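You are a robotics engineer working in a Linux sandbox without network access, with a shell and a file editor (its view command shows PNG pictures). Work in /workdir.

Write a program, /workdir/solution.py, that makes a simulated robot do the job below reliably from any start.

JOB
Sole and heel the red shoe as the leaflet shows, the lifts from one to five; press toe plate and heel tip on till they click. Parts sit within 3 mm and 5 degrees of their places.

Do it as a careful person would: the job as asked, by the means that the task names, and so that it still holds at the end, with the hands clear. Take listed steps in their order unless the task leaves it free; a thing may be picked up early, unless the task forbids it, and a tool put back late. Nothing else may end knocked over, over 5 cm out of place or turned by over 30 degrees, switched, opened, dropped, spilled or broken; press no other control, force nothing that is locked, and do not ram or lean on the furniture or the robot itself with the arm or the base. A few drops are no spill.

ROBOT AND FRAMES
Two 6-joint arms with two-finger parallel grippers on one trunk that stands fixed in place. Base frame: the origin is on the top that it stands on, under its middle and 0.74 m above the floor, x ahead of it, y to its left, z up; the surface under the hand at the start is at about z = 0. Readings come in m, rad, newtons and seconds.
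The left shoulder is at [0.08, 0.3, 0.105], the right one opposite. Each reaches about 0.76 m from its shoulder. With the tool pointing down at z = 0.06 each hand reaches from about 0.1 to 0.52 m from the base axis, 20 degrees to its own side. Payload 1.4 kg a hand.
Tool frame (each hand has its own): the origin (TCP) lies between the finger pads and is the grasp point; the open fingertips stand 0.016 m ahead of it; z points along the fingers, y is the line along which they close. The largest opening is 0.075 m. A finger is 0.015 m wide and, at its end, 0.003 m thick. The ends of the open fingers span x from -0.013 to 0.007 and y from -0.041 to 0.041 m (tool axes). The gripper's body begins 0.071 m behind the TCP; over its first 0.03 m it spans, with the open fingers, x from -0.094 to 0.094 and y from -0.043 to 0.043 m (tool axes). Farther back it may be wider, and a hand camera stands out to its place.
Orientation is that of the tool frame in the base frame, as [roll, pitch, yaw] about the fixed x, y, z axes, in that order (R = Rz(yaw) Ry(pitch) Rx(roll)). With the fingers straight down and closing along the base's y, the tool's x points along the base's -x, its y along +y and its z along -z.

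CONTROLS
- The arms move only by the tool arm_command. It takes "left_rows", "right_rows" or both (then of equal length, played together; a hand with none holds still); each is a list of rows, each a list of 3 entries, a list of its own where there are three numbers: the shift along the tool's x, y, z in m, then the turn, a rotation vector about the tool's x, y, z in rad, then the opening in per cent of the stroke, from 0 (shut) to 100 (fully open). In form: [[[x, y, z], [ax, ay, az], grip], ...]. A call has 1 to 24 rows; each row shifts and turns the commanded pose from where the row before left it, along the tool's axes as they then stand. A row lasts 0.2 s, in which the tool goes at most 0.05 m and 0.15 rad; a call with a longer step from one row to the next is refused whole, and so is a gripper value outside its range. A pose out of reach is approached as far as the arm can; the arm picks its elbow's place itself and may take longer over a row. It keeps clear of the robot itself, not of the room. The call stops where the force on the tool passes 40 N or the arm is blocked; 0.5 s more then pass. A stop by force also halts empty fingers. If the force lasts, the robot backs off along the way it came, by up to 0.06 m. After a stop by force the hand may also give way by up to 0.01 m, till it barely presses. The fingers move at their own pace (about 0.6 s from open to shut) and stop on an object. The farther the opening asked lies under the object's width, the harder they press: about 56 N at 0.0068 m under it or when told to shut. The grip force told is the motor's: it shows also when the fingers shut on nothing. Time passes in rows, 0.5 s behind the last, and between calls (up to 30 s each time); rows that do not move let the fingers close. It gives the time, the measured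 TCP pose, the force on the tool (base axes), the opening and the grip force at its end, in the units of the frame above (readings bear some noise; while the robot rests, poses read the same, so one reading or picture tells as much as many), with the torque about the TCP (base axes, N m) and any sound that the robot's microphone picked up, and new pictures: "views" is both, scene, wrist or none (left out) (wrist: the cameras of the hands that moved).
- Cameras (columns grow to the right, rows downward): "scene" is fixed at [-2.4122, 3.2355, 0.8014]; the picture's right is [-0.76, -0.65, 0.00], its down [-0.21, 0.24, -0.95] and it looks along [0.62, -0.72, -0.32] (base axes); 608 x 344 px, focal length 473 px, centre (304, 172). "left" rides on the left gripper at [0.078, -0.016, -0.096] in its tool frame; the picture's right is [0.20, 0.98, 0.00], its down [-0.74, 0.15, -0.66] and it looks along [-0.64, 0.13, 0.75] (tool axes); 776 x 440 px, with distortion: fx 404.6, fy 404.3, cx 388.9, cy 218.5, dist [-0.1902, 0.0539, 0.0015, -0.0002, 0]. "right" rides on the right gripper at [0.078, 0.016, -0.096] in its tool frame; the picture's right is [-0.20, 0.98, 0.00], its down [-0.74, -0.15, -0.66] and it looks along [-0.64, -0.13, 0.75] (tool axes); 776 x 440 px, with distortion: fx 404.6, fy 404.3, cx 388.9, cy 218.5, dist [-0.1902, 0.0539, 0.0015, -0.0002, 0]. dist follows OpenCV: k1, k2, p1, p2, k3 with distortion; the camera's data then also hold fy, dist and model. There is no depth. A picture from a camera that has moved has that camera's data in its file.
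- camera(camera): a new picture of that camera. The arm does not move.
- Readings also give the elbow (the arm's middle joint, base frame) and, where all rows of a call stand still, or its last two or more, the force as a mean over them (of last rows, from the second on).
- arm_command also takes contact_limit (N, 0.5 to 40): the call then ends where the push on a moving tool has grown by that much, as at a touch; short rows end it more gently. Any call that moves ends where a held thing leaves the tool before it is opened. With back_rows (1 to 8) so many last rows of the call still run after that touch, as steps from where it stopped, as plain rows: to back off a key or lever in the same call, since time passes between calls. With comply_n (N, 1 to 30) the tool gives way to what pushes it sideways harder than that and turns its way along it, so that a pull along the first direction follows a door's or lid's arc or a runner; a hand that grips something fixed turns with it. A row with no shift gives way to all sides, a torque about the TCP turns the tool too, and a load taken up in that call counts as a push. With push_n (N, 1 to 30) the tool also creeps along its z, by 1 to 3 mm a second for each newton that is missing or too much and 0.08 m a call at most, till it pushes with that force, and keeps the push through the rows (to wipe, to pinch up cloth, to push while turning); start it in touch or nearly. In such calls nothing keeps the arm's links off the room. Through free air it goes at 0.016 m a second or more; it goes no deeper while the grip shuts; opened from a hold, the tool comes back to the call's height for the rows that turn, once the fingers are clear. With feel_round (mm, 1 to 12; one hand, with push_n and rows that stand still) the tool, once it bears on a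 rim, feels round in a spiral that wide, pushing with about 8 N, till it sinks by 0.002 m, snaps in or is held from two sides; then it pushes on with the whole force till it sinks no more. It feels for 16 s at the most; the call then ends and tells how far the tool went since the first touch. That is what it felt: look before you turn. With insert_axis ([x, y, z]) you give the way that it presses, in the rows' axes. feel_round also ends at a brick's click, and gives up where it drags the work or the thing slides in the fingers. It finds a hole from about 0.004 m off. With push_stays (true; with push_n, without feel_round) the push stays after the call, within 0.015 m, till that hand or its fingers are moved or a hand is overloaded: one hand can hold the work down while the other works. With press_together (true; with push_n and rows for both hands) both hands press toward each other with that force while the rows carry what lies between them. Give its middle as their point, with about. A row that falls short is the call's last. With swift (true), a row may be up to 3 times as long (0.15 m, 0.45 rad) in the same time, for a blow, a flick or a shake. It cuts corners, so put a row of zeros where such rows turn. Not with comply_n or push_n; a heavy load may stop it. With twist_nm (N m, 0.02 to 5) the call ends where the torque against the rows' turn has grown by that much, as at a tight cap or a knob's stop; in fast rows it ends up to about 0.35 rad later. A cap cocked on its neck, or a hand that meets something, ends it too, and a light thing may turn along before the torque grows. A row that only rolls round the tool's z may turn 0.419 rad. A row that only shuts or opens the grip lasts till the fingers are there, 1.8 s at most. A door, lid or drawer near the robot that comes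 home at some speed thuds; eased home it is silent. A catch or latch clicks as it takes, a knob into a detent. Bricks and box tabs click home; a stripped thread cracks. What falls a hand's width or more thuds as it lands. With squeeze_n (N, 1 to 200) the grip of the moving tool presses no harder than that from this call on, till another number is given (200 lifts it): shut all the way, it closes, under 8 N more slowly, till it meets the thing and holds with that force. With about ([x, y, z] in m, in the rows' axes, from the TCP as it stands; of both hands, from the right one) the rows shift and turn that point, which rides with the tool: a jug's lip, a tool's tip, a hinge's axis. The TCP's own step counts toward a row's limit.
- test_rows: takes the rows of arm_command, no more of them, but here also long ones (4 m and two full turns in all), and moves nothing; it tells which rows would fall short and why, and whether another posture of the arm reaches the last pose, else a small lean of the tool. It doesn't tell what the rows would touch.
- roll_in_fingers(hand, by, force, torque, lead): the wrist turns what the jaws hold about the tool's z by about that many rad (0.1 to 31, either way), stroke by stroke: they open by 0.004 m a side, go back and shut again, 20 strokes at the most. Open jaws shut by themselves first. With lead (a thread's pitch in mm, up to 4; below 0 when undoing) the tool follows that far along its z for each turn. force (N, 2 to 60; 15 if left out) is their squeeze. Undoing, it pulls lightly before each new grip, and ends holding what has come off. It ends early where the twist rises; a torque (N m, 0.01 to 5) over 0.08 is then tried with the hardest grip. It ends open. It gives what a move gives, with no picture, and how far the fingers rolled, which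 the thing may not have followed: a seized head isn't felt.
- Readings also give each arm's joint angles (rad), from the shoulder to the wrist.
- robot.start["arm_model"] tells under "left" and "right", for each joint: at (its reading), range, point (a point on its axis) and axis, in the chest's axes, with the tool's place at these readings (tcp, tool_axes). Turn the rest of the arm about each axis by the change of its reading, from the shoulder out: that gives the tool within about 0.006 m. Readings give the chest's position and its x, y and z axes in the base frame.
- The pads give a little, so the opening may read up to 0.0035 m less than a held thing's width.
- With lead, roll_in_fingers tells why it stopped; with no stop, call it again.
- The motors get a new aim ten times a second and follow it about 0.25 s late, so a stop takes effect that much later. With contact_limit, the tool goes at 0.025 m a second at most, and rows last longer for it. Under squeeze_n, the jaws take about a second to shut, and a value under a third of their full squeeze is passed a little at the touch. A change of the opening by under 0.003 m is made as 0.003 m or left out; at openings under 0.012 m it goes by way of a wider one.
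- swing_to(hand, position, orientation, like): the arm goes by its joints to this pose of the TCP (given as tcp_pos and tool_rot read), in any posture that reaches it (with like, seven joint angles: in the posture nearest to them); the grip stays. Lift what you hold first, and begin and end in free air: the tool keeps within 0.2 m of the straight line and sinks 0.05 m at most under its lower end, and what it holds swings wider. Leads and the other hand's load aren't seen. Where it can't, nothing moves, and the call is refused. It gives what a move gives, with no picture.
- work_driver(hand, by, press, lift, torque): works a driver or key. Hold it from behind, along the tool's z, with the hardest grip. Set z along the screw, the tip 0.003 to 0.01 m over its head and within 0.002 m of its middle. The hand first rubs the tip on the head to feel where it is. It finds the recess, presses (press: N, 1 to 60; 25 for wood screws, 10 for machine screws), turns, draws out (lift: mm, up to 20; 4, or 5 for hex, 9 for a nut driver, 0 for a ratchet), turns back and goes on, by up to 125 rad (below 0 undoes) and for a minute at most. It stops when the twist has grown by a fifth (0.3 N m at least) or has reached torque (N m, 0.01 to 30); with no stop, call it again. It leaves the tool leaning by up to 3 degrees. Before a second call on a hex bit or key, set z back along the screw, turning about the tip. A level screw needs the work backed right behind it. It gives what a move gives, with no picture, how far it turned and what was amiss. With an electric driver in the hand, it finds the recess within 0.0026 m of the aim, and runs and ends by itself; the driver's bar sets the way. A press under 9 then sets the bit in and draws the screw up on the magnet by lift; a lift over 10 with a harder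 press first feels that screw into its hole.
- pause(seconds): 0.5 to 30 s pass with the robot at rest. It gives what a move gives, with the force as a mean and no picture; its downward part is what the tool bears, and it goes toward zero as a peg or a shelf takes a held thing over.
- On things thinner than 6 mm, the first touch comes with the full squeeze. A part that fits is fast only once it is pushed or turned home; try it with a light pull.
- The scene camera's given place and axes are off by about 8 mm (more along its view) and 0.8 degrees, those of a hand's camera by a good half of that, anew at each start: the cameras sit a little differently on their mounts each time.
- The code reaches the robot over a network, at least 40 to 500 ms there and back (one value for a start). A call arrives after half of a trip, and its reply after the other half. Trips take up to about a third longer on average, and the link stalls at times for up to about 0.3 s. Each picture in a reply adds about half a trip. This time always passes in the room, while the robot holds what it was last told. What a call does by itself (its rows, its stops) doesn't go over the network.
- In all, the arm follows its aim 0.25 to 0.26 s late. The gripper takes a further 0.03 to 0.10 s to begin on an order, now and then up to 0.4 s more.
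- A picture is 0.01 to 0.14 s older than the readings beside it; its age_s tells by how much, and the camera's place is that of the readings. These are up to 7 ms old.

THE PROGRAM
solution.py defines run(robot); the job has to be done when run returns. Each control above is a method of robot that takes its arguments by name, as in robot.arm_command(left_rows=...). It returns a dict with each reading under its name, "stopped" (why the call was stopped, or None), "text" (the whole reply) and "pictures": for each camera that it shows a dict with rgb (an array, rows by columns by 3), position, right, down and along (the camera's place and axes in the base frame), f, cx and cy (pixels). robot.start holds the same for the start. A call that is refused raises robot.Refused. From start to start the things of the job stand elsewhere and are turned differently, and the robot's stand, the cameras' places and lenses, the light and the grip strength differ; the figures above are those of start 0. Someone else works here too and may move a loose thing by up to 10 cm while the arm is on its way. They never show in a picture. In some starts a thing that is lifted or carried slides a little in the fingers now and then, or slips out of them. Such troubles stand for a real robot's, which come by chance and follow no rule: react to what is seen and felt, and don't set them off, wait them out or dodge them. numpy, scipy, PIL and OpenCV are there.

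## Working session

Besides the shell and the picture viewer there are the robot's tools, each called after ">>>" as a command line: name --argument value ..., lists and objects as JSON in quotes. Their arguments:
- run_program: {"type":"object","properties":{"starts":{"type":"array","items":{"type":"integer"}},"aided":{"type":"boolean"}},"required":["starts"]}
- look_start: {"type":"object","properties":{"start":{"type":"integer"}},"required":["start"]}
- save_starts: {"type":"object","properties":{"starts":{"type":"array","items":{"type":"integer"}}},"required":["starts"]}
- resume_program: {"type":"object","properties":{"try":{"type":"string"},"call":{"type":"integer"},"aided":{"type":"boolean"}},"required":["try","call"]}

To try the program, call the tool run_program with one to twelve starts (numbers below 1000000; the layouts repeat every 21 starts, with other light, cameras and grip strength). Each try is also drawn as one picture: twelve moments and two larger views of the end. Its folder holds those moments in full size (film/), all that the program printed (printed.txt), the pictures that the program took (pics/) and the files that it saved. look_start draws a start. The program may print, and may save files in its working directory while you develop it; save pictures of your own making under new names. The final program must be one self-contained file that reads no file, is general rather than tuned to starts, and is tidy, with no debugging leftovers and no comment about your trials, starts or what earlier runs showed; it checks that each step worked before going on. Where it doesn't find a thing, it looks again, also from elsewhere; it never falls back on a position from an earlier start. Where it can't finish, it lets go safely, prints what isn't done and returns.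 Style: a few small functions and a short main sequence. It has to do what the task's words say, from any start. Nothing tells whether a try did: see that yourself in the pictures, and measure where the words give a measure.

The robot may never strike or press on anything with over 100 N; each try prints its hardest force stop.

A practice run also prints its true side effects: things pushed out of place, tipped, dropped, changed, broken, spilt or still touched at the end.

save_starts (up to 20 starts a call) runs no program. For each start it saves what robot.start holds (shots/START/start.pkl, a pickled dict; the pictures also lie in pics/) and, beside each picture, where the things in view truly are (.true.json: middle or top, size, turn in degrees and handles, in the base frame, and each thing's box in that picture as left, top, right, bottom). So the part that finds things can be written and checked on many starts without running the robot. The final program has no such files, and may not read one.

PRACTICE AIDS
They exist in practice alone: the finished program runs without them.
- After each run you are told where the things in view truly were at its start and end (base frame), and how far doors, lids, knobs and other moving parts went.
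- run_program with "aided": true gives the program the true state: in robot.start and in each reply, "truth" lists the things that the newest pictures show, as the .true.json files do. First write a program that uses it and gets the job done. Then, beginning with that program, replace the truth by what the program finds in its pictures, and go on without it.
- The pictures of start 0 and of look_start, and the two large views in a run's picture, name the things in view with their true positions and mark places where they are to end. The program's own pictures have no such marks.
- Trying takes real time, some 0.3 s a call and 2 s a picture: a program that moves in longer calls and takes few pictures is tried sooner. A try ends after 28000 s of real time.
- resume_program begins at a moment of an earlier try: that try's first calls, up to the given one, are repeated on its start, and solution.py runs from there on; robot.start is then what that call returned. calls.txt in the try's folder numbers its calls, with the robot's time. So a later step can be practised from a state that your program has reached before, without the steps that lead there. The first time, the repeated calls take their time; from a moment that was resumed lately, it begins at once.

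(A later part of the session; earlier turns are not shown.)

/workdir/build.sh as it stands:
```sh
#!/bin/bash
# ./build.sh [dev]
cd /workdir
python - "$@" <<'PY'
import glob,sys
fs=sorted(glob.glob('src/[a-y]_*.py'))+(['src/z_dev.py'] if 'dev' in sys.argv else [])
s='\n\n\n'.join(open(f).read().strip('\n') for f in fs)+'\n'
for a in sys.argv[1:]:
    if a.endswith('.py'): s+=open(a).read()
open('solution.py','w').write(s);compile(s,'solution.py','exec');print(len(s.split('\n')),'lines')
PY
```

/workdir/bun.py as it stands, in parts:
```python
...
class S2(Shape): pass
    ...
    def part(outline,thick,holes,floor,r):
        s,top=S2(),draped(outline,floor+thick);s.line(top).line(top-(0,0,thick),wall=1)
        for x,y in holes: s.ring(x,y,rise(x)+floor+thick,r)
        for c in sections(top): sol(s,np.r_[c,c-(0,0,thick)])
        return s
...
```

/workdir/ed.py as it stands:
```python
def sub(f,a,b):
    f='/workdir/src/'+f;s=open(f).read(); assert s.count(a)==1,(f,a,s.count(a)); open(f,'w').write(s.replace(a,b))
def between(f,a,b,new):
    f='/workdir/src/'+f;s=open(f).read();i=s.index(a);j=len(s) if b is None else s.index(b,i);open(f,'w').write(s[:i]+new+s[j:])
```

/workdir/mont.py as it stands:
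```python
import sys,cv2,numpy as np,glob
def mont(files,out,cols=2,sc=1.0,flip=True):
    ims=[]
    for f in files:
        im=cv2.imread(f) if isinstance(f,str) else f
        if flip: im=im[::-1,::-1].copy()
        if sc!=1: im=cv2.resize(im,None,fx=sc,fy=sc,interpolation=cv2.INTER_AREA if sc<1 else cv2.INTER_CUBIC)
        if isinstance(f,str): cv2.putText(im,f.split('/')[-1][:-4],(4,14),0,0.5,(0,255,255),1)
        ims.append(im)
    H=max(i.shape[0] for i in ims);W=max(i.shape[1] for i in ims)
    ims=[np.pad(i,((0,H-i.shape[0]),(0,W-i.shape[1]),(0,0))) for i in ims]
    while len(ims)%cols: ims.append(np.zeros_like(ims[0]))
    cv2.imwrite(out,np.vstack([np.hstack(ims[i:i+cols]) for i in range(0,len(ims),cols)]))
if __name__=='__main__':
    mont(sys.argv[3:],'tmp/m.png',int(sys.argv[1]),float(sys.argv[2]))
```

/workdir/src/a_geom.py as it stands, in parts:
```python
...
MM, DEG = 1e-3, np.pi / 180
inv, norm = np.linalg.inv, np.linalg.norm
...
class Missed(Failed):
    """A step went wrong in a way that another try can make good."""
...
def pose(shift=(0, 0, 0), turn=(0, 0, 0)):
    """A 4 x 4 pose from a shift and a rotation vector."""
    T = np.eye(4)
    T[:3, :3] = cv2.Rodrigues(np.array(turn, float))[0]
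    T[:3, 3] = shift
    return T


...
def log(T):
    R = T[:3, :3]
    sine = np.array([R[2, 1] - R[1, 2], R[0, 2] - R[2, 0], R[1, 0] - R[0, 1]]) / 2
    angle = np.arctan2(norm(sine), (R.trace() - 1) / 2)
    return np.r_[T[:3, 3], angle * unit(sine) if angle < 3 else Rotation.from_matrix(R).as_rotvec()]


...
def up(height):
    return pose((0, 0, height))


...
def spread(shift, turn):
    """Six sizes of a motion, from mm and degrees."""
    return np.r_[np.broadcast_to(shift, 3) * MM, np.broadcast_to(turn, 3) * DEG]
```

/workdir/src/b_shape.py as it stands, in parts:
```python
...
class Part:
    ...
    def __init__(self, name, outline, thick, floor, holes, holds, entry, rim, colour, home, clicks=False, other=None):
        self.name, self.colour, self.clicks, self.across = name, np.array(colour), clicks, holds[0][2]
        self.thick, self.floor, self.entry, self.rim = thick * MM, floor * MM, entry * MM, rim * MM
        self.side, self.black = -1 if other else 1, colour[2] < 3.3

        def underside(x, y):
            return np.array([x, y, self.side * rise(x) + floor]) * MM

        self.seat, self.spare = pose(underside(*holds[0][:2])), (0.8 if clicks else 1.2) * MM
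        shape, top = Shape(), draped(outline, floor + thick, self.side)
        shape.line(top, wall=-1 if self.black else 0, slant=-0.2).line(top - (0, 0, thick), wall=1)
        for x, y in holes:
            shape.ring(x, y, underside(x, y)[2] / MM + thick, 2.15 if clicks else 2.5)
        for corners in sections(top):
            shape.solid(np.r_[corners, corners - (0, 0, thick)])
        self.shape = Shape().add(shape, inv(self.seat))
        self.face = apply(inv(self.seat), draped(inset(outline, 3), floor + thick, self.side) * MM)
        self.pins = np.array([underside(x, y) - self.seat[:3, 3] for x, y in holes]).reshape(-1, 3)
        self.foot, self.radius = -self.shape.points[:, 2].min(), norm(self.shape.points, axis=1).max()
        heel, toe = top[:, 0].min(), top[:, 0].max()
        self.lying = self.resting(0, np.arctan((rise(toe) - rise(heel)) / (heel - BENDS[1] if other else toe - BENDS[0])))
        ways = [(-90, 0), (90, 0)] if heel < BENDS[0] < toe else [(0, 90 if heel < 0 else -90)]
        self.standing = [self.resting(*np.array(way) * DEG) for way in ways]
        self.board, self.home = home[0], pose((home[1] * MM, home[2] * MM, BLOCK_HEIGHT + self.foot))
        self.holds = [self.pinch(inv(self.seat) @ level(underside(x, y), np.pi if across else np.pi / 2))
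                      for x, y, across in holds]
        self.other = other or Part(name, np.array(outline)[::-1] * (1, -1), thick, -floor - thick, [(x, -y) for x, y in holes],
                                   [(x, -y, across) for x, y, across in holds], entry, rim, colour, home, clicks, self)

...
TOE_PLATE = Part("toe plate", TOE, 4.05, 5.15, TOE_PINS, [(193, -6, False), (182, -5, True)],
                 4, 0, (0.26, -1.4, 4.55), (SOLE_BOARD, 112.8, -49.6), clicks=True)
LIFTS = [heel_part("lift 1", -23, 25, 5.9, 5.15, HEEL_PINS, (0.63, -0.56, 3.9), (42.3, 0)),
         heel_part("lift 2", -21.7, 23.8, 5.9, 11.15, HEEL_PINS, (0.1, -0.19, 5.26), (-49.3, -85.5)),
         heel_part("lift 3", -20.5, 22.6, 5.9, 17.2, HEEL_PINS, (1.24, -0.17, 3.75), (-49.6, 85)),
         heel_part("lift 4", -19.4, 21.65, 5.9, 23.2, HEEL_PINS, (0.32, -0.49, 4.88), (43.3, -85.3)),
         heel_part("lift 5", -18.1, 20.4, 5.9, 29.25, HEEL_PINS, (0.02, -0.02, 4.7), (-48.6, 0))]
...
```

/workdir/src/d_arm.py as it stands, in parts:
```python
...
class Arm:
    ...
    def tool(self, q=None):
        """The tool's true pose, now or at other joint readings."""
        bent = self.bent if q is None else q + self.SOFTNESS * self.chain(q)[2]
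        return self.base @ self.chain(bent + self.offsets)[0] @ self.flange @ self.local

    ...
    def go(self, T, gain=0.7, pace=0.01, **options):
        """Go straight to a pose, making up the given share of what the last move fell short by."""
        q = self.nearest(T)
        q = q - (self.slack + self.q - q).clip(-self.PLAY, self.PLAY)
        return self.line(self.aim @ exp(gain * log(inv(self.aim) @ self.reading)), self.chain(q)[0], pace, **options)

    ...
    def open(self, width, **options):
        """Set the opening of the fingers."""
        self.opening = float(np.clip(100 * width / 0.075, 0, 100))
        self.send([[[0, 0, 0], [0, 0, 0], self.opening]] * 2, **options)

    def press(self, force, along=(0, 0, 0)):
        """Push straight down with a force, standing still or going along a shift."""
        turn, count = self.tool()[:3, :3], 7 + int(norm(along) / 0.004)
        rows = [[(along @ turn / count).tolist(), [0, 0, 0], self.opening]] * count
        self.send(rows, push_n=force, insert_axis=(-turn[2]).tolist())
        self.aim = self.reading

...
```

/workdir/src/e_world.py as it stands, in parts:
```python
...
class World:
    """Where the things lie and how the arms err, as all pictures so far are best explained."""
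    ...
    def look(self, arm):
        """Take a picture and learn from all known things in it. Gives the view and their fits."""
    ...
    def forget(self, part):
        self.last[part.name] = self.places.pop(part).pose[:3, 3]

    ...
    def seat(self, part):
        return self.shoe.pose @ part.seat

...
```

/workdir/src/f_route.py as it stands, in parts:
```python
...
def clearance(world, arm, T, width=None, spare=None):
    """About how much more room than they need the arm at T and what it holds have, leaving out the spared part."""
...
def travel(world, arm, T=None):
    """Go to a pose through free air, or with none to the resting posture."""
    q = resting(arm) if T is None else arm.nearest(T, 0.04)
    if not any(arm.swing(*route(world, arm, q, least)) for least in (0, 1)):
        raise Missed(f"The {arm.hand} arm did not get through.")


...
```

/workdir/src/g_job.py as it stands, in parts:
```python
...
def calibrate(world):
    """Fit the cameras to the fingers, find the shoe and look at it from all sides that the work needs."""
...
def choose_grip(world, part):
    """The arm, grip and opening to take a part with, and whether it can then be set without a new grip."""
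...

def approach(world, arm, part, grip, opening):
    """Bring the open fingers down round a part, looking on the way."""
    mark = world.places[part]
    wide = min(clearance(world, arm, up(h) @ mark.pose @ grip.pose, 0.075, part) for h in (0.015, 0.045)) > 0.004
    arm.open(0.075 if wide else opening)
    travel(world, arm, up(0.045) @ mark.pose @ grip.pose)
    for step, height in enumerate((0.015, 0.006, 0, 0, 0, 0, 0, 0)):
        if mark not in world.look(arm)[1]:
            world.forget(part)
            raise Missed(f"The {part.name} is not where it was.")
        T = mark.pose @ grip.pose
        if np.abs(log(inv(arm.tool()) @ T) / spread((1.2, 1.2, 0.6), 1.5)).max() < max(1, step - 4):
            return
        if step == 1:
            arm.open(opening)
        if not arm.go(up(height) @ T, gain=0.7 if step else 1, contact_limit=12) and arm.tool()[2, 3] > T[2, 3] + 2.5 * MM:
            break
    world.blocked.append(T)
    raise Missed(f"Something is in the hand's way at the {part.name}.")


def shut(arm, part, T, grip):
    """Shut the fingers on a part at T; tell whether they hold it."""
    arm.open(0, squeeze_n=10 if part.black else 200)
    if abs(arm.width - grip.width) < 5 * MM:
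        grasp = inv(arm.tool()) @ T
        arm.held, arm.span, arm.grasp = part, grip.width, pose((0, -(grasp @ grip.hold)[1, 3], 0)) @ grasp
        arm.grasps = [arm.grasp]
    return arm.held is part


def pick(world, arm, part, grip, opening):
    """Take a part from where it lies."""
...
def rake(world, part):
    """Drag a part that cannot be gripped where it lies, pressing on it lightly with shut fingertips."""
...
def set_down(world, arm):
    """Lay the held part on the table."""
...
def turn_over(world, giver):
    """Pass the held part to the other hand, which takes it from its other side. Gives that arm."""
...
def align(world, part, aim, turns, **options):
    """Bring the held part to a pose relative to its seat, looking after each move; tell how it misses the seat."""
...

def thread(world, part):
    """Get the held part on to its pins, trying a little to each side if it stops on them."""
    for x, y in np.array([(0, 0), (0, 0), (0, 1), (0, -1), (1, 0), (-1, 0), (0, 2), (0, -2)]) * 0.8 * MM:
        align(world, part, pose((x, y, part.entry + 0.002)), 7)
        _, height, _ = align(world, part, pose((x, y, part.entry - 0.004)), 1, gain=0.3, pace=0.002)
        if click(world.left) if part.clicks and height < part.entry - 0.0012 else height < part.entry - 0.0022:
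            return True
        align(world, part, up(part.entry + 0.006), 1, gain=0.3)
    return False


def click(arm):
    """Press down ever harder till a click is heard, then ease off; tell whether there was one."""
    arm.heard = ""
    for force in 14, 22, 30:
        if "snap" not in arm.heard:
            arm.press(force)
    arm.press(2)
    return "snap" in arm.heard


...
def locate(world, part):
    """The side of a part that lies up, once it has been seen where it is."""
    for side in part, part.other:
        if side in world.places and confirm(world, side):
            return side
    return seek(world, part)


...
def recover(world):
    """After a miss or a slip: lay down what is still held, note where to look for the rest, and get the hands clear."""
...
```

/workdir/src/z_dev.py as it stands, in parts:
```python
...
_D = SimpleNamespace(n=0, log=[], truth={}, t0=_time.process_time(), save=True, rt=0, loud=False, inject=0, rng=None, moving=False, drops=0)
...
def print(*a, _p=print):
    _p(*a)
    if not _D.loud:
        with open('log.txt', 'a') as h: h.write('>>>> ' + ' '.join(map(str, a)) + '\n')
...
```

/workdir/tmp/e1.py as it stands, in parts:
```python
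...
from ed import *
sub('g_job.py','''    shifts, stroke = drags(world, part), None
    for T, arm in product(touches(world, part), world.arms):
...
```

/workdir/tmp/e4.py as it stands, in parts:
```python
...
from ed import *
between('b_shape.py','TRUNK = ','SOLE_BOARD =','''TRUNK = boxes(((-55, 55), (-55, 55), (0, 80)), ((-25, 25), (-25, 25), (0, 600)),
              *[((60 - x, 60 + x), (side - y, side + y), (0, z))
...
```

```bash
cd /workdir && python - <<'E'
from ed import *
sub('b_shape.py','(0.8 if clicks else 1.2) * MM','(1.8 if clicks else 1.3) * MM')
between('g_job.py','def approach','def shut','''def approach(world, arm, part, grip, opening):
    """Bring the open fingers down round a part, looking on the way. Where they bear on the table they ease off."""
    mark, raised = world.places[part], 0
    wide = min(clearance(world, arm, up(h) @ mark.pose @ grip.pose, 0.075, part) for h in (0.015, 0.045)) > 0.004
    arm.open(0.075 if wide else opening)
    travel(world, arm, up(0.045) @ mark.pose @ grip.pose)
    for step, height in enumerate((0.015, 0.006, 0, 0, 0, 0, 0, 0)):
        if mark not in world.look(arm)[1]:
            world.forget(part)
            raise Missed(f"The {part.name} is not where it was.")
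        T = mark.pose @ grip.pose
        if arm.force[2] > 7 and arm.tool()[2, 3] < T[2, 3] + 2 * MM:
            arm.press(1)
            raised = max(0, arm.tool()[2, 3] - T[2, 3])
        T = up(raised) @ T
        if np.abs(log(inv(arm.tool()) @ T) / spread((1.2, 1.2, 0.6), 1.5)).max() < max(1, step - 4):
            return
        if step == 1:
            arm.open(opening)
        if not arm.go(up(height) @ T, gain=0.7 if step else 1, contact_limit=12) and arm.tool()[2, 3] > T[2, 3] + 2.5 * MM:
            break
    world.blocked.append(T)
    raise Missed(f"Something is in the hand's way at the {part.name}.")


''')
between('g_job.py','def thread','def click','''def thread(world, part):
    """Get the held part on to its pins, trying a little to each side if it stops on them; press it on if it clicks."""
    presses = 0
    for x, y in np.array([(0, 0), (0, 0), (0, 1), (0, -1), (1, 0), (-1, 0), (0, 2), (0, -2)]) * 0.8 * MM:
        align(world, part, pose((x, y, part.entry + 0.002)), 7)
        _, height, _ = align(world, part, pose((x, y, part.entry - 0.004)), 1, gain=0.3, pace=0.002)
        if height < part.entry - (1.2 if part.clicks else 2.2) * MM:
            if not part.clicks or click(world.left):
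                return True
            presses += 1
        align(world, part, up(part.entry + 0.006), 1, gain=0.3)
        if presses == 2:
            break
    return False


''')
E
cat > ex14.py <<'E'

_shut=shut
def shut(arm,part,T,grip):
    o=arm.open
    def op(w,**k):
        if 'squeeze_n' in k and part.name=='toe plate': k['squeeze_n']=_D.sq
        o(w,**k)
    arm.open=op
    try: return _shut(arm,part,T,grip)
    finally: del arm.open
def _run(robot):
    world=World(robot);_D.world=world;_D.save=False
    calibrate(world);locate(world,LIFTS[0]);part=TOE_PLATE;res=[]
    for k in range(16):
        _D.sq=(200,20)[k%2]
        try:
            side=locate(world,part);c=choose_grip(world,side)
            if not c: rake(world,side);continue
            arm,grip,opening,direct=c
            pick(world,arm,side,grip,opening)
            if direct: travel(world, arm, up(part.entry + 0.018) @ world.seat(part) @ inv(arm.grasp));world.look(arm)
            set_down(world,arm if side is part else turn_over(world,arm));res.append((_D.sq,'ok' if direct else 'ind'))
        except Missed as e: res.append((_D.sq,str(e)[14:24]));recover(world)
        except Failed as e: print(e);break
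    print(res)
E
./build.sh dev ex14.py; grep -a -B12 -A3 "lift 1 is not where" runs/038_start67/log.txt | cut -c1-200;  grep -a -B8 -A12 "toe plate is not where" runs/038_start66/log.txt | cut -c1-200
```

```text
1833 lines
[261 330s]   inspected toe plate True [-0.   0.6  0.3 -0.   0.  -0.4] [ 0.2 -0.4  0.2] yaw 0 tilt 0
[261 330s]    advance -> True
[261 330s] fit_part lift 1
[261 330s] advance lift 1
[261 330s] confirm lift 1
[264 338s]   look r lift1:0.83/0.7/1.2 lift2:0.92/0.9/1.2 lift3:0.86/0.8/1.4 lift4:0.89/0.9/0.5 lift5:0.79/0.7/0.7 heelt:0.94/0.8/0.5 loc [ 0.3  0.  -0.1] F [-0.9  0.3  1. ] 
[264 338s]    confirm -> <<run_path>.Arm object at 0x7f263a850410>
[264 338s] choose_grip lift 1
[265 338s]   grip right tilt 15 [ 0.2 -0.   0.   0.   0.  90. ] (np.float64(0.072695), False) at [ 357.4 -162.9   13.4    0.6    0.1  -92.5]
[265 338s] pick right lift 1  
[268 344s]   look r lift1:0.83/0.7/1.3 lift3:0.91/0.9/0.9 lift5:0.79/0.7/1.4 heelt:0.97/1.0/1.0 loc [-0.1 -0.2 -0.1] F [ 2.4  1.  -0.3] 
[270 346s]   look r lift3:0.89/0.9/0.7 lift5:0.78/0.7/1.4 heelt:0.97/1.0/1.0 loc [-0.2 -0.4 -0.2] F [ 0.6 -0.4  2. ] 
>>>> The lift 1 is not where it was.
[270 346s] recover
[272 349s] advance lift 1
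[272 349s] seek lift 1
[200 222s] advance toe plate
[200 222s] confirm toe plate
[202 227s]   look l lift2:0.98/1.0/0.3 lift5:0.89/0.5/0.2 toepl:0.77/0.6/1.3 loc [0.3 0.  0.2] F [ 0.5 -0.2  0.7] 
[202 227s]    confirm -> <<run_path>.Arm object at 0x7efefd50e660>
[202 227s] choose_grip toe plate
[203 227s]   grip left tilt 18 [ 0. -0.  0.  0.  0. 90.] (np.float64(0.03577740740740741), True) at [202.7  98.2   0.1   0.   -0.2 179.8]
[203 227s] pick left toe plate  
[206 233s]   look l lift1:0.83/0.7/1.3 lift2:0.95/0.9/1.1 lift4:0.83/0.6/1.3 loc [-0.1  0.  -0.1] F [-0.4 -0.6  2.8] 
>>>> The toe plate is not where it was.
[206 233s] recover
[208 235s] advance toe plate
[208 235s] seek toe plate
[210 239s]   look l lift2:0.97/1.0/0.2 lift5:0.85/0.7/0.3 loc [0.  0.3 0.1] F [ 1.3 -0.7  2. ] 
[210 239s] confirm toe plate
[213 252s]   look r lift2:0.88/0.8/1.2 lift5:0.79/0.7/0.7 toepl:0.83/0.8/1.2 loc [ 0.  -0.1  0. ] F [1.6 2.5 1.7] 
[213 252s]    confirm -> <<run_path>.Arm object at 0x7efefd2ac410>
[214 252s]   look r lift2:0.88/0.8/1.2 lift5:0.79/0.7/0.7 toepl:0.83/0.8/1.2 loc [ 0.  -0.1 -0. ] F [1.6 2.5 1.7] 
[214 252s] confirm toe plate 
[216 261s]   look r lift1:0.78/0.7/0.8 lift2:0.93/0.9/1.1 lift3:0.81/0.7/1.3 lift4:0.82/0.7/1.0 lift5:0.87/0.8/1.3 heelt:0.55/0.3/0.4 toepl:0.78/0.7/1.3 loc [ 0.1 -0.3 -0.2] F [-0.9 -4.5 -1.4] 
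[216 261s]    confirm -> <<run_path>.Arm object at 0x7efefd2ac410>
[216 261s]   FOUND toe plate 1 [ 233.3   27.9   -1.    -0.1   -0.3 -176. ] truth [0.244, 0.029, 0.002] 0
```

>>> run_program --starts '[64,65,67,70]' --aided true

```text
start 64: the program ran to its end; ended at 683 s after 504 calls; force stops 0; side effects: none; picture: runs/039_start64/film.png
truly, at the start (base frame, m): leather sole middle [0.401, 0.406, 0.04], turned -76.0 degrees; heel lift middle [0.386, -0.195, 0.023], turned -113.0 degrees; heel lift middle [0.499, -0.145, 0.023], turned -113.0 degrees; heel lift middle [0.421, -0.112, 0.023], turned -113.0 degrees; rubber heel tip middle [0.463, -0.231, 0.023], turned -113.0 degrees; parts board middle [0.344, 0.392, 0.027], turned -76.0 degrees; parts board middle [0.402, -0.157, 0.01], turned -113.0 degrees; leaflet middle [0.61, 0.215, 0.133], turned -93.0 degrees
truly, at the end (base frame, m): leather sole middle [0.401, 0.406, 0.04], turned -76.0 degrees; heel lift middle [0.386, -0.195, 0.023], turned -113.0 degrees; heel lift middle [0.343, -0.077, 0.023], turned -113.0 degrees; heel lift middle [0.499, -0.145, 0.023], turned -113.0 degrees; heel lift middle [0.307, -0.163, 0.023], turned -113.0 degrees; heel lift middle [0.421, -0.112, 0.023], turned -113.0 degrees; toe plate middle [0.2, 0.097, 0.002], turned 160.0 degrees; rubber heel tip middle [0.463, -0.231, 0.023], turned -113.0 degrees; parts board middle [0.402, -0.157, 0.01], turned -113.0 degrees; parts board middle [0.344, 0.392, 0.027], turned -76.0 degrees; leaflet middle [0.61, 0.215, 0.133], turned -93.0 degrees
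[(200, 'ind'), (20, 'ok'), (200, 'ok'), (20, 'ok'), (200, 'ok'), (20, 'ok'), (200, 'ok'), (20, 'ok'), (200, 'ok'), (20, 'ok'), (200, 'ok'), (20, 'ok'), (200, 'ok'), (20, 'ok'), (200, 'ok'), (20, 'ok')]
cpu 87

start 65: the program ran to its end; ended at 697 s after 493 calls; force stops 0; side effects: none; picture: runs/039_start65/film.png
truly, at the start (base frame, m): leather sole middle [0.393, 0.405, 0.04], turned -102.0 degrees; heel lift middle [0.44, -0.192, 0.023], turned -98.0 degrees; heel lift middle [0.368, -0.09, 0.023], turned -98.0 degrees; heel lift middle [0.536, -0.113, 0.023], turned -98.0 degrees; heel lift middle [0.355, -0.183, 0.023], turned -98.0 degrees; heel lift middle [0.452, -0.103, 0.023], turned -98.0 degrees; rubber heel tip middle [0.524, -0.206, 0.023], turned -98.0 degrees; parts board middle [0.335, 0.418, 0.027], turned -102.0 degrees; parts board middle [0.445, -0.151, 0.01], turned -98.0 degrees; leaflet middle [0.612, 0.226, 0.133], turned -89.0 degrees
truly, at the end (base frame, m): leather sole middle [0.393, 0.405, 0.04], turned -102.0 degrees; heel lift middle [0.44, -0.192, 0.023], turned -98.0 degrees; heel lift middle [0.368, -0.09, 0.023], turned -98.0 degrees; heel lift middle [0.536, -0.113, 0.023], turned -98.0 degrees; heel lift middle [0.355, -0.183, 0.023], turned -98.0 degrees; heel lift middle [0.452, -0.103, 0.023], turned -98.0 degrees; toe plate middle [0.204, 0.099, 0.002], turned 160.0 degrees; rubber heel tip middle [0.524, -0.206, 0.023], turned -98.0 degrees; parts board middle [0.445, -0.151, 0.01], turned -98.0 degrees; parts board middle [0.335, 0.418, 0.027], turned -102.0 degrees; leaflet middle [0.612, 0.226, 0.133], turned -89.0 degrees
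[(200, 'ok'), (20, 'ok'), (200, 'ok'), (20, 'ok'), (200, 'ok'), (20, 'ok'), (200, 'ok'), (20, 'ok'), (200, 'ok'), (20, 'slipped fr'), (200, 'slipped fr'), (20, 'ok'), (200, 'ok'), (20, 'ok'), (200, 'slipped fr'), (20, 'ind')]
cpu 101

start 67: the program ran to its end; ended at 798 s after 489 calls; force stops 0; side effects: none; picture: runs/039_start67/film.png
truly, at the start (base frame, m): cork filler middle [0.255, 0.349, 0.022], turned -99.0 degrees; leather sole middle [0.37, 0.385, 0.04], turned -99.0 degrees; heel lift middle [0.362, -0.167, 0.023], turned -91.0 degrees; heel lift middle [0.279, -0.073, 0.023], turned -91.0 degrees; heel lift middle [0.449, -0.078, 0.023], turned -91.0 degrees; heel lift middle [0.276, -0.166, 0.023], turned -91.0 degrees; heel lift middle [0.364, -0.077, 0.023], turned -91.0 degrees; toe plate middle [0.245, 0.289, 0.022], turned -99.0 degrees; rubber heel tip middle [0.446, -0.171, 0.023], turned -91.0 degrees; parts board middle [0.311, 0.394, 0.027], turned -99.0 degrees; parts board middle [0.362, -0.125, 0.01], turned -91.0 degrees; leaflet middle [0.621, 0.104, 0.133], turned -92.0 degrees
truly, at the end (base frame, m): cork filler middle [0.255, 0.349, 0.022], turned -99.0 degrees; heel lift middle [0.362, -0.167, 0.023], turned -91.0 degrees; heel lift middle [0.279, -0.073, 0.023], turned -91.0 degrees; heel lift middle [0.449, -0.078, 0.023], turned -91.0 degrees; heel lift middle [0.276, -0.166, 0.023], turned -91.0 degrees; heel lift middle [0.364, -0.077, 0.023], turned -91.0 degrees; toe plate middle [0.21, 0.098, 0.002], turned 180.0 degrees; rubber heel tip middle [0.446, -0.171, 0.023], turned -91.0 degrees; parts board middle [0.362, -0.125, 0.01], turned -91.0 degrees; parts board middle [0.311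, 0.394, 0.027], turned -99.0 degrees; leaflet middle [0.621, 0.104, 0.133], turned -92.0 degrees
[(200, 'ind'), (20, 'ok'), (200, 'ok'), (20, 'ok'), (200, 'ok'), (20, 'ok'), (200, 'ok'), (20, 'ok'), (200, 'ok'), (20, 'ok'), (200, 'ok'), (20, 'ok'), (200, 'ok'), (20, 'ok'), (200, 'ok'), (20, 'ok')]
cpu 92

start 70: the program ran to its end; ended at 1065 s after 457 calls; force stops 0; side effects: none; picture: runs/039_start70/film.png
truly, at the start (base frame, m): leather sole middle [0.372, 0.407, 0.04], turned -93.0 degrees; leaflet middle [0.562, 0.273, 0.133], turned -89.0 degrees; parts board middle [0.313, 0.41, 0.027], turned -93.0 degrees; parts board middle [0.21, -0.084, 0.01], turned -84.0 degrees
truly, at the end (base frame, m): shank middle [0.266, 0.465, 0.039], turned -93.0 degrees; leather sole middle [0.372, 0.407, 0.04], turned -93.0 degrees; parts board middle [0.313, 0.41, 0.027], turned -93.0 degrees; leaflet middle [0.562, 0.273, 0.133], turned -89.0 degrees; parts board middle [0.21, -0.084, 0.01], turned -84.0 degrees
the toe plate is not to be seen
[(200, 'ok'), (20, 'ok'), (200, 'ok'), (20, 'ok'), (200, 'ok'), (20, 'ok'), (200, 'ok'), (20, 'ok'), (200, 'ok'), (20, 'slipped fr')]
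cpu 421
```

```bash
cd /workdir; for s in 65 70; do grep -a -B9 -A8 "held thing left" runs/039_start$s/log.txt | sed 's/look \(.\) .*loc/look \1 loc/' | cut -c1-170; done; grep -ac "F \[" runs/039_start70/log.txt; grep -a -c "thud" runs/039_start70/log.txt; grep -a "heard" runs/039_start*/log.txt | cut -c1-200
```

```text
[294 416s] choose_grip toe plate
[295 416s]   grip left tilt 21 [ 0. -0.  0.  0.  0. 90.] (np.float64(0.03577740740740741), True) at [200.3  99.2   0.9   0.    0.  160. ]
[295 416s] pick left toe plate  
[298 421s]   look l loc [-0.2 -0.  -0.1] F [ 0.1 -2.1  1.8] 
[300 423s]   look l loc [-0.1 -0.1  0. ] F [-0.9 -1.3  1.7] 
[303 426s]   look l loc [0.2 0.1 0.1] F [1.3 0.  2.3] 
[305 427s]   look l loc [-0.   0.2 -0.1] F [ 0.5 -0.6  1.7] 
[308 430s]   held 0.89/1.0 moved [-0.1  0.2  0.4 -0.1  0.1 -0.2] w 0.0228
[308 430s]   look l loc [0. 0. 0.] F [-0.8 -0.5 -1.2] 
[309 434s]    !! stopped in row 5 (left hand): the held thing left the tool; the commanded p []
[309 434s] recover
[311 436s] seek toe plate
[313 439s]   look l loc [-0.   0.3 -0. ] F [-1.6  2.1 -1.4] 
[313 439s] confirm toe plate
[315 446s]   look l loc [ 0.1 -0.3 -0. ] F [-1.6 -0.6  2.4] 
[315 446s]    confirm -> <<run_path>.Arm object at 0x7f282502a660>
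[316 446s]   look l loc [ 0.  -0.3 -0. ] F [-1.6 -0.6  2.4] 
[316 446s] confirm toe plate 
--
[332 466s]   look l loc [0. 0. 0.] F [-1.4  2.  -2.3] 
[334 472s]   look l loc [ 0.5 -0.7 -0.4] F [-3.7  4.3 -3.9]  seat [ 1.9 -2.7 23.2  0.  -0.2 -0.5] T[ 2.2 -2.4 23.2] yaw 0 tilt 0
[334 472s] set_down left
[334 472s] choose_berth left
[335 472s]   berth [200. 100.   0.   0.   0. 160.]
[336 478s] recover
[336 478s] set_down left
[336 478s] choose_berth left
[337 478s]   berth [200. 100.   0.   0.   0. 160.]
[338 478s]    !! stopped in row 1 (left hand): the held thing left the tool; the commanded p []
[340 481s] seek toe plate
[342 485s]   look l loc [0.  0.2 0. ] F [0.3 0.9 2.1] 
[342 485s] confirm toe plate
[344 491s]   look l loc [ 0.1 -0.5  0.1] F [ 0.7 -4.3  1.6] 
[344 491s]    confirm -> <<run_path>.Arm object at 0x7f282502a660>
[345 491s]   look l loc [ 0.1 -0.4  0.1] F [ 0.7 -4.3  1.6] 
[345 491s] confirm toe plate 
[347 500s]   look l loc [0.1 0.1 0. ] F [-0.1  3.3 -1.3] 
--
[448 636s]   look l loc [0. 0. 0.] F [ 0.1 -0.4 -1.5] 
[450 642s]   look l loc [-0.2 -0.1 -0.2] F [-2.   2.4 -1.5]  seat [ 2.5  0.3 22.9  0.1 -0.1 -0.4] T[ 2.2 -0.4 23.2] yaw 0 tilt 1
[450 642s] set_down left
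[450 642s] choose_berth left
[451 642s]   berth [200. 100.   0.   0.  -0. 160.]
[453 648s]     check 0.05/1.0 False [-0.  0.  0. -0. -0. -0.]
[453 648s]     check 0.41/1.2 True [  3.1   0.  -26.2 -39.9 -10.8  15.4]
[453 648s]   held 0.42/1.2 moved [  3.1  -0.1 -26.4 -39.7 -10.8  15.5] w 0.023
[453 648s]   look l loc [-0.2 -0.1  0. ] F [-0.7  0.1  1.9] 
[454 650s]    !! stopped in row 1 (left hand): the held thing left the tool; the commanded p []
[454 650s] recover
[456 652s] seek toe plate
[458 656s]   look l loc [-0.   0.3  0. ] F [ 1.3 -0.8  1.3] 
[458 656s] confirm toe plate
[460 662s]   look l loc [ 0.1 -0.5  0.1] F [ 0.9 -2.2  1. ] 
[460 662s]    confirm -> <<run_path>.Arm object at 0x7f282502a660>
[461 662s]   look l loc [ 0.1 -0.4  0.1] F [ 0.9 -2.2  1. ] 
[461 662s] confirm toe plate 
[303 473s] choose_grip toe plate
[304 473s]   grip left tilt 21 [ 0. -0.  0.  0.  0. 90.] (np.float64(0.03577740740740741), True) at [159.   99.6   0.3  -0.   -0.  179.5]
[304 473s] pick left toe plate  
[307 480s]   look l loc [ 0.1  0.1 -0. ] F [ 0.4 -2.1  2. ] 
[309 482s]   look l loc [ 0.1  0.5 -0. ] F [0.2 1.  1.7] 
[312 485s]   look l loc [-0.1 -0.2  0. ] F [-0.9 -0.2  1.2] 
[314 486s]   look l loc [ 0.1 -0.   0.1] F [-0.6  1.6  1.9] 
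[317 490s]   held 0.84/1.0 moved [-0.1 -0.3 -0.4 -0.2 -0.  -0. ] w 0.0229
[317 490s]   look l loc [0.1 0.1 0. ] F [ 0.2 -0.4 -2.6] 
[318 493s]    !! stopped in row 5 (left hand): the held thing left the tool; the commanded p []
[318 493s] recover
[320 495s] seek toe plate
[322 499s]   look l loc [-0.   0.3  0.1] F [0.5 0.8 2. ] 
[324 508s]   look l loc [ 0.6  0.  -0. ] F [ 0.6 -0.4  2.1] 
[326 516s]   look l loc [ 0.1 -0.4  0.1] F [ 0.8 -2.7  1.8] 
[329 530s]   look r loc [0.2 0.2 0.1] F [-0.3  0.   2.8] 
[332 544s]   look l loc [ 0.2 -0.3 -0.1] F [ 1.8 -0.8  2.6] 
[334 552s]   look l loc [ 0.1 -0.1 -0.4] F [-0.2 -0.3  1.9] 
158
0
```

View /workdir/runs/039_start70/film.png

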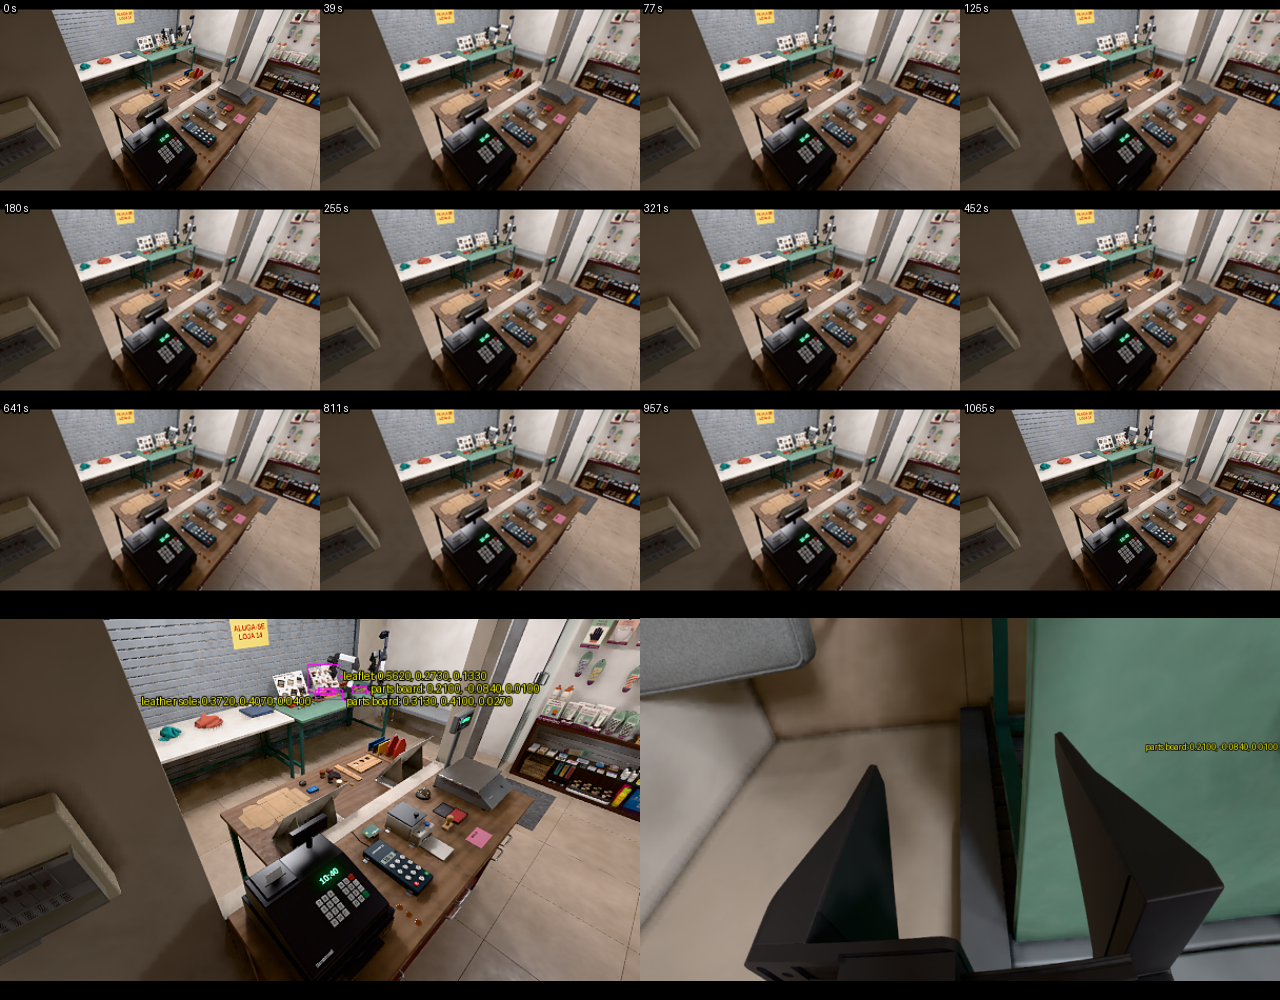

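```bash
cd /workdir && ls runs/039_start70/pics | sed -n '1,4p'; ls runs/039_start70/pics | wc -l; sed -n 317,324p runs/039_start70/calls.txt | cut -c1-80; grep -a -A400 "held thing left" runs/039_start70/log.txt | grep -av "  look" | cut -c1-150 | head -30; sed -n 1,30p new.py
```

```text
000_left.json
000_left.png
000_right.json
000_right.png
328
317 489.8 s camera
318 492.8 s arm_command
319 494.3 s arm_command
320 495.4 s arm_command
321 499.0 s arm_command
322 499.1 s camera
323 508.3 s arm_command
324 508.5 s camera
[318 493s]    !! stopped in row 5 (left hand): the held thing left the tool; the commanded p []
[318 493s] recover
[320 495s] seek toe plate
>>>> the toe plate is not to be seen
>>>> [(200, 'ok'), (20, 'ok'), (200, 'ok'), (20, 'ok'), (200, 'ok'), (20, 'ok'), (200, 'ok'), (20, 'ok'), (200, 'ok'), (20, 'slipped fr')]
>>>> cpu 421
import glob,pickle,time,json,sys
for f in sorted(glob.glob('/workdir/src/[a-y]_*.py')): exec(compile(open(f).read(),f,'exec'))
from mont import mont
np.set_printoptions(precision=3,suppress=True,linewidth=200)
def draw(view,items,sc=1,box=None):
    im=view.rgb.astype(np.uint8)[:,:,::-1].copy()
    if box is None: box=(0,0,*CANVAS)
    x0,y0,x1,y1=box;im=cv2.resize(im[y0:y1,x0:x1],None,fx=sc,fy=sc,interpolation=cv2.INTER_CUBIC)
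    for it in items:
        p,n=view.edges(*it)
        if not len(p): continue
        uv=project(apply(it[1],p));d,f=view.measure(uv,n,2)
        for u,dd,ff in zip(uv,d,f):
            cv2.circle(im,tuple(np.rint(((u-[x0,y0]+.5)*sc-.5)*16).astype(int)),int(10*max(1,sc/2)),(0,255,0) if ff*np.exp(-(dd/1.2)**2)>.3 else (255,0,255),-1,cv2.LINE_AA,4)
    return im
class Fake:
    def __init__(s,start): s.start=start;s.next=start
    def camera(s,camera): return s.next
def tpart(x):
    n=x['name']
    if n=='heel lift': return LIFTS[int(np.argmin(np.abs(np.array([.05,.048,.046,.043,.041])-x['size'][1])))]
    return {'cork filler':CORK,'leather sole':SOLE,'rubber heel tip':HEEL_TIP,'shank':SHANK,'toe plate':TOE_PLATE}.get(n)
def tpose(x):
    p=tpart(x);m=(p.shape.points.min(0)+p.shape.points.max(0))/2
    return level([*x['centre'][:2],x['foot_top_z'][0]+p.foot],x['yaw']*DEG)@pose([-m[0],-m[1],0])
def md(v): return np.r_[v[:3]/MM,v[3:]/DEG].round(2)
class Run:
    def __init__(s,name):
        s.dir=glob.glob(f'/workdir/runs/{name}*')[0];s.log=pickle.load(open(s.dir+'/log.pkl','rb'))
        fs=sorted(glob.glob(s.dir+'/pics/*.png'),key=lambda f:int(f.split('/')[-1].split('_')[0]))
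```

```bash
cd /workdir && python - <<'E'
import glob,cv2,numpy as np
fs=sorted(glob.glob('runs/039_start70/pics/*.png'))
calls=[l.split() for l in open('runs/039_start70/calls.txt')]
cams=[int(c[0]) for c in calls if c[3]=='camera']
fs=[f for f in fs if not f.split('/')[-1].startswith('000')]
print(len(fs),len(cams))
k=cams.index(317)
ims=[cv2.resize(cv2.imread(f)[::-1,::-1],None,fx=.64,fy=.64,interpolation=cv2.INTER_AREA) for f in fs[k:k+24]]
cv2.imwrite('tmp/a.jpg',np.vstack([np.hstack(ims[i:i+4]) for i in range(0,24,4)]))
E
```

```text
161 161
```

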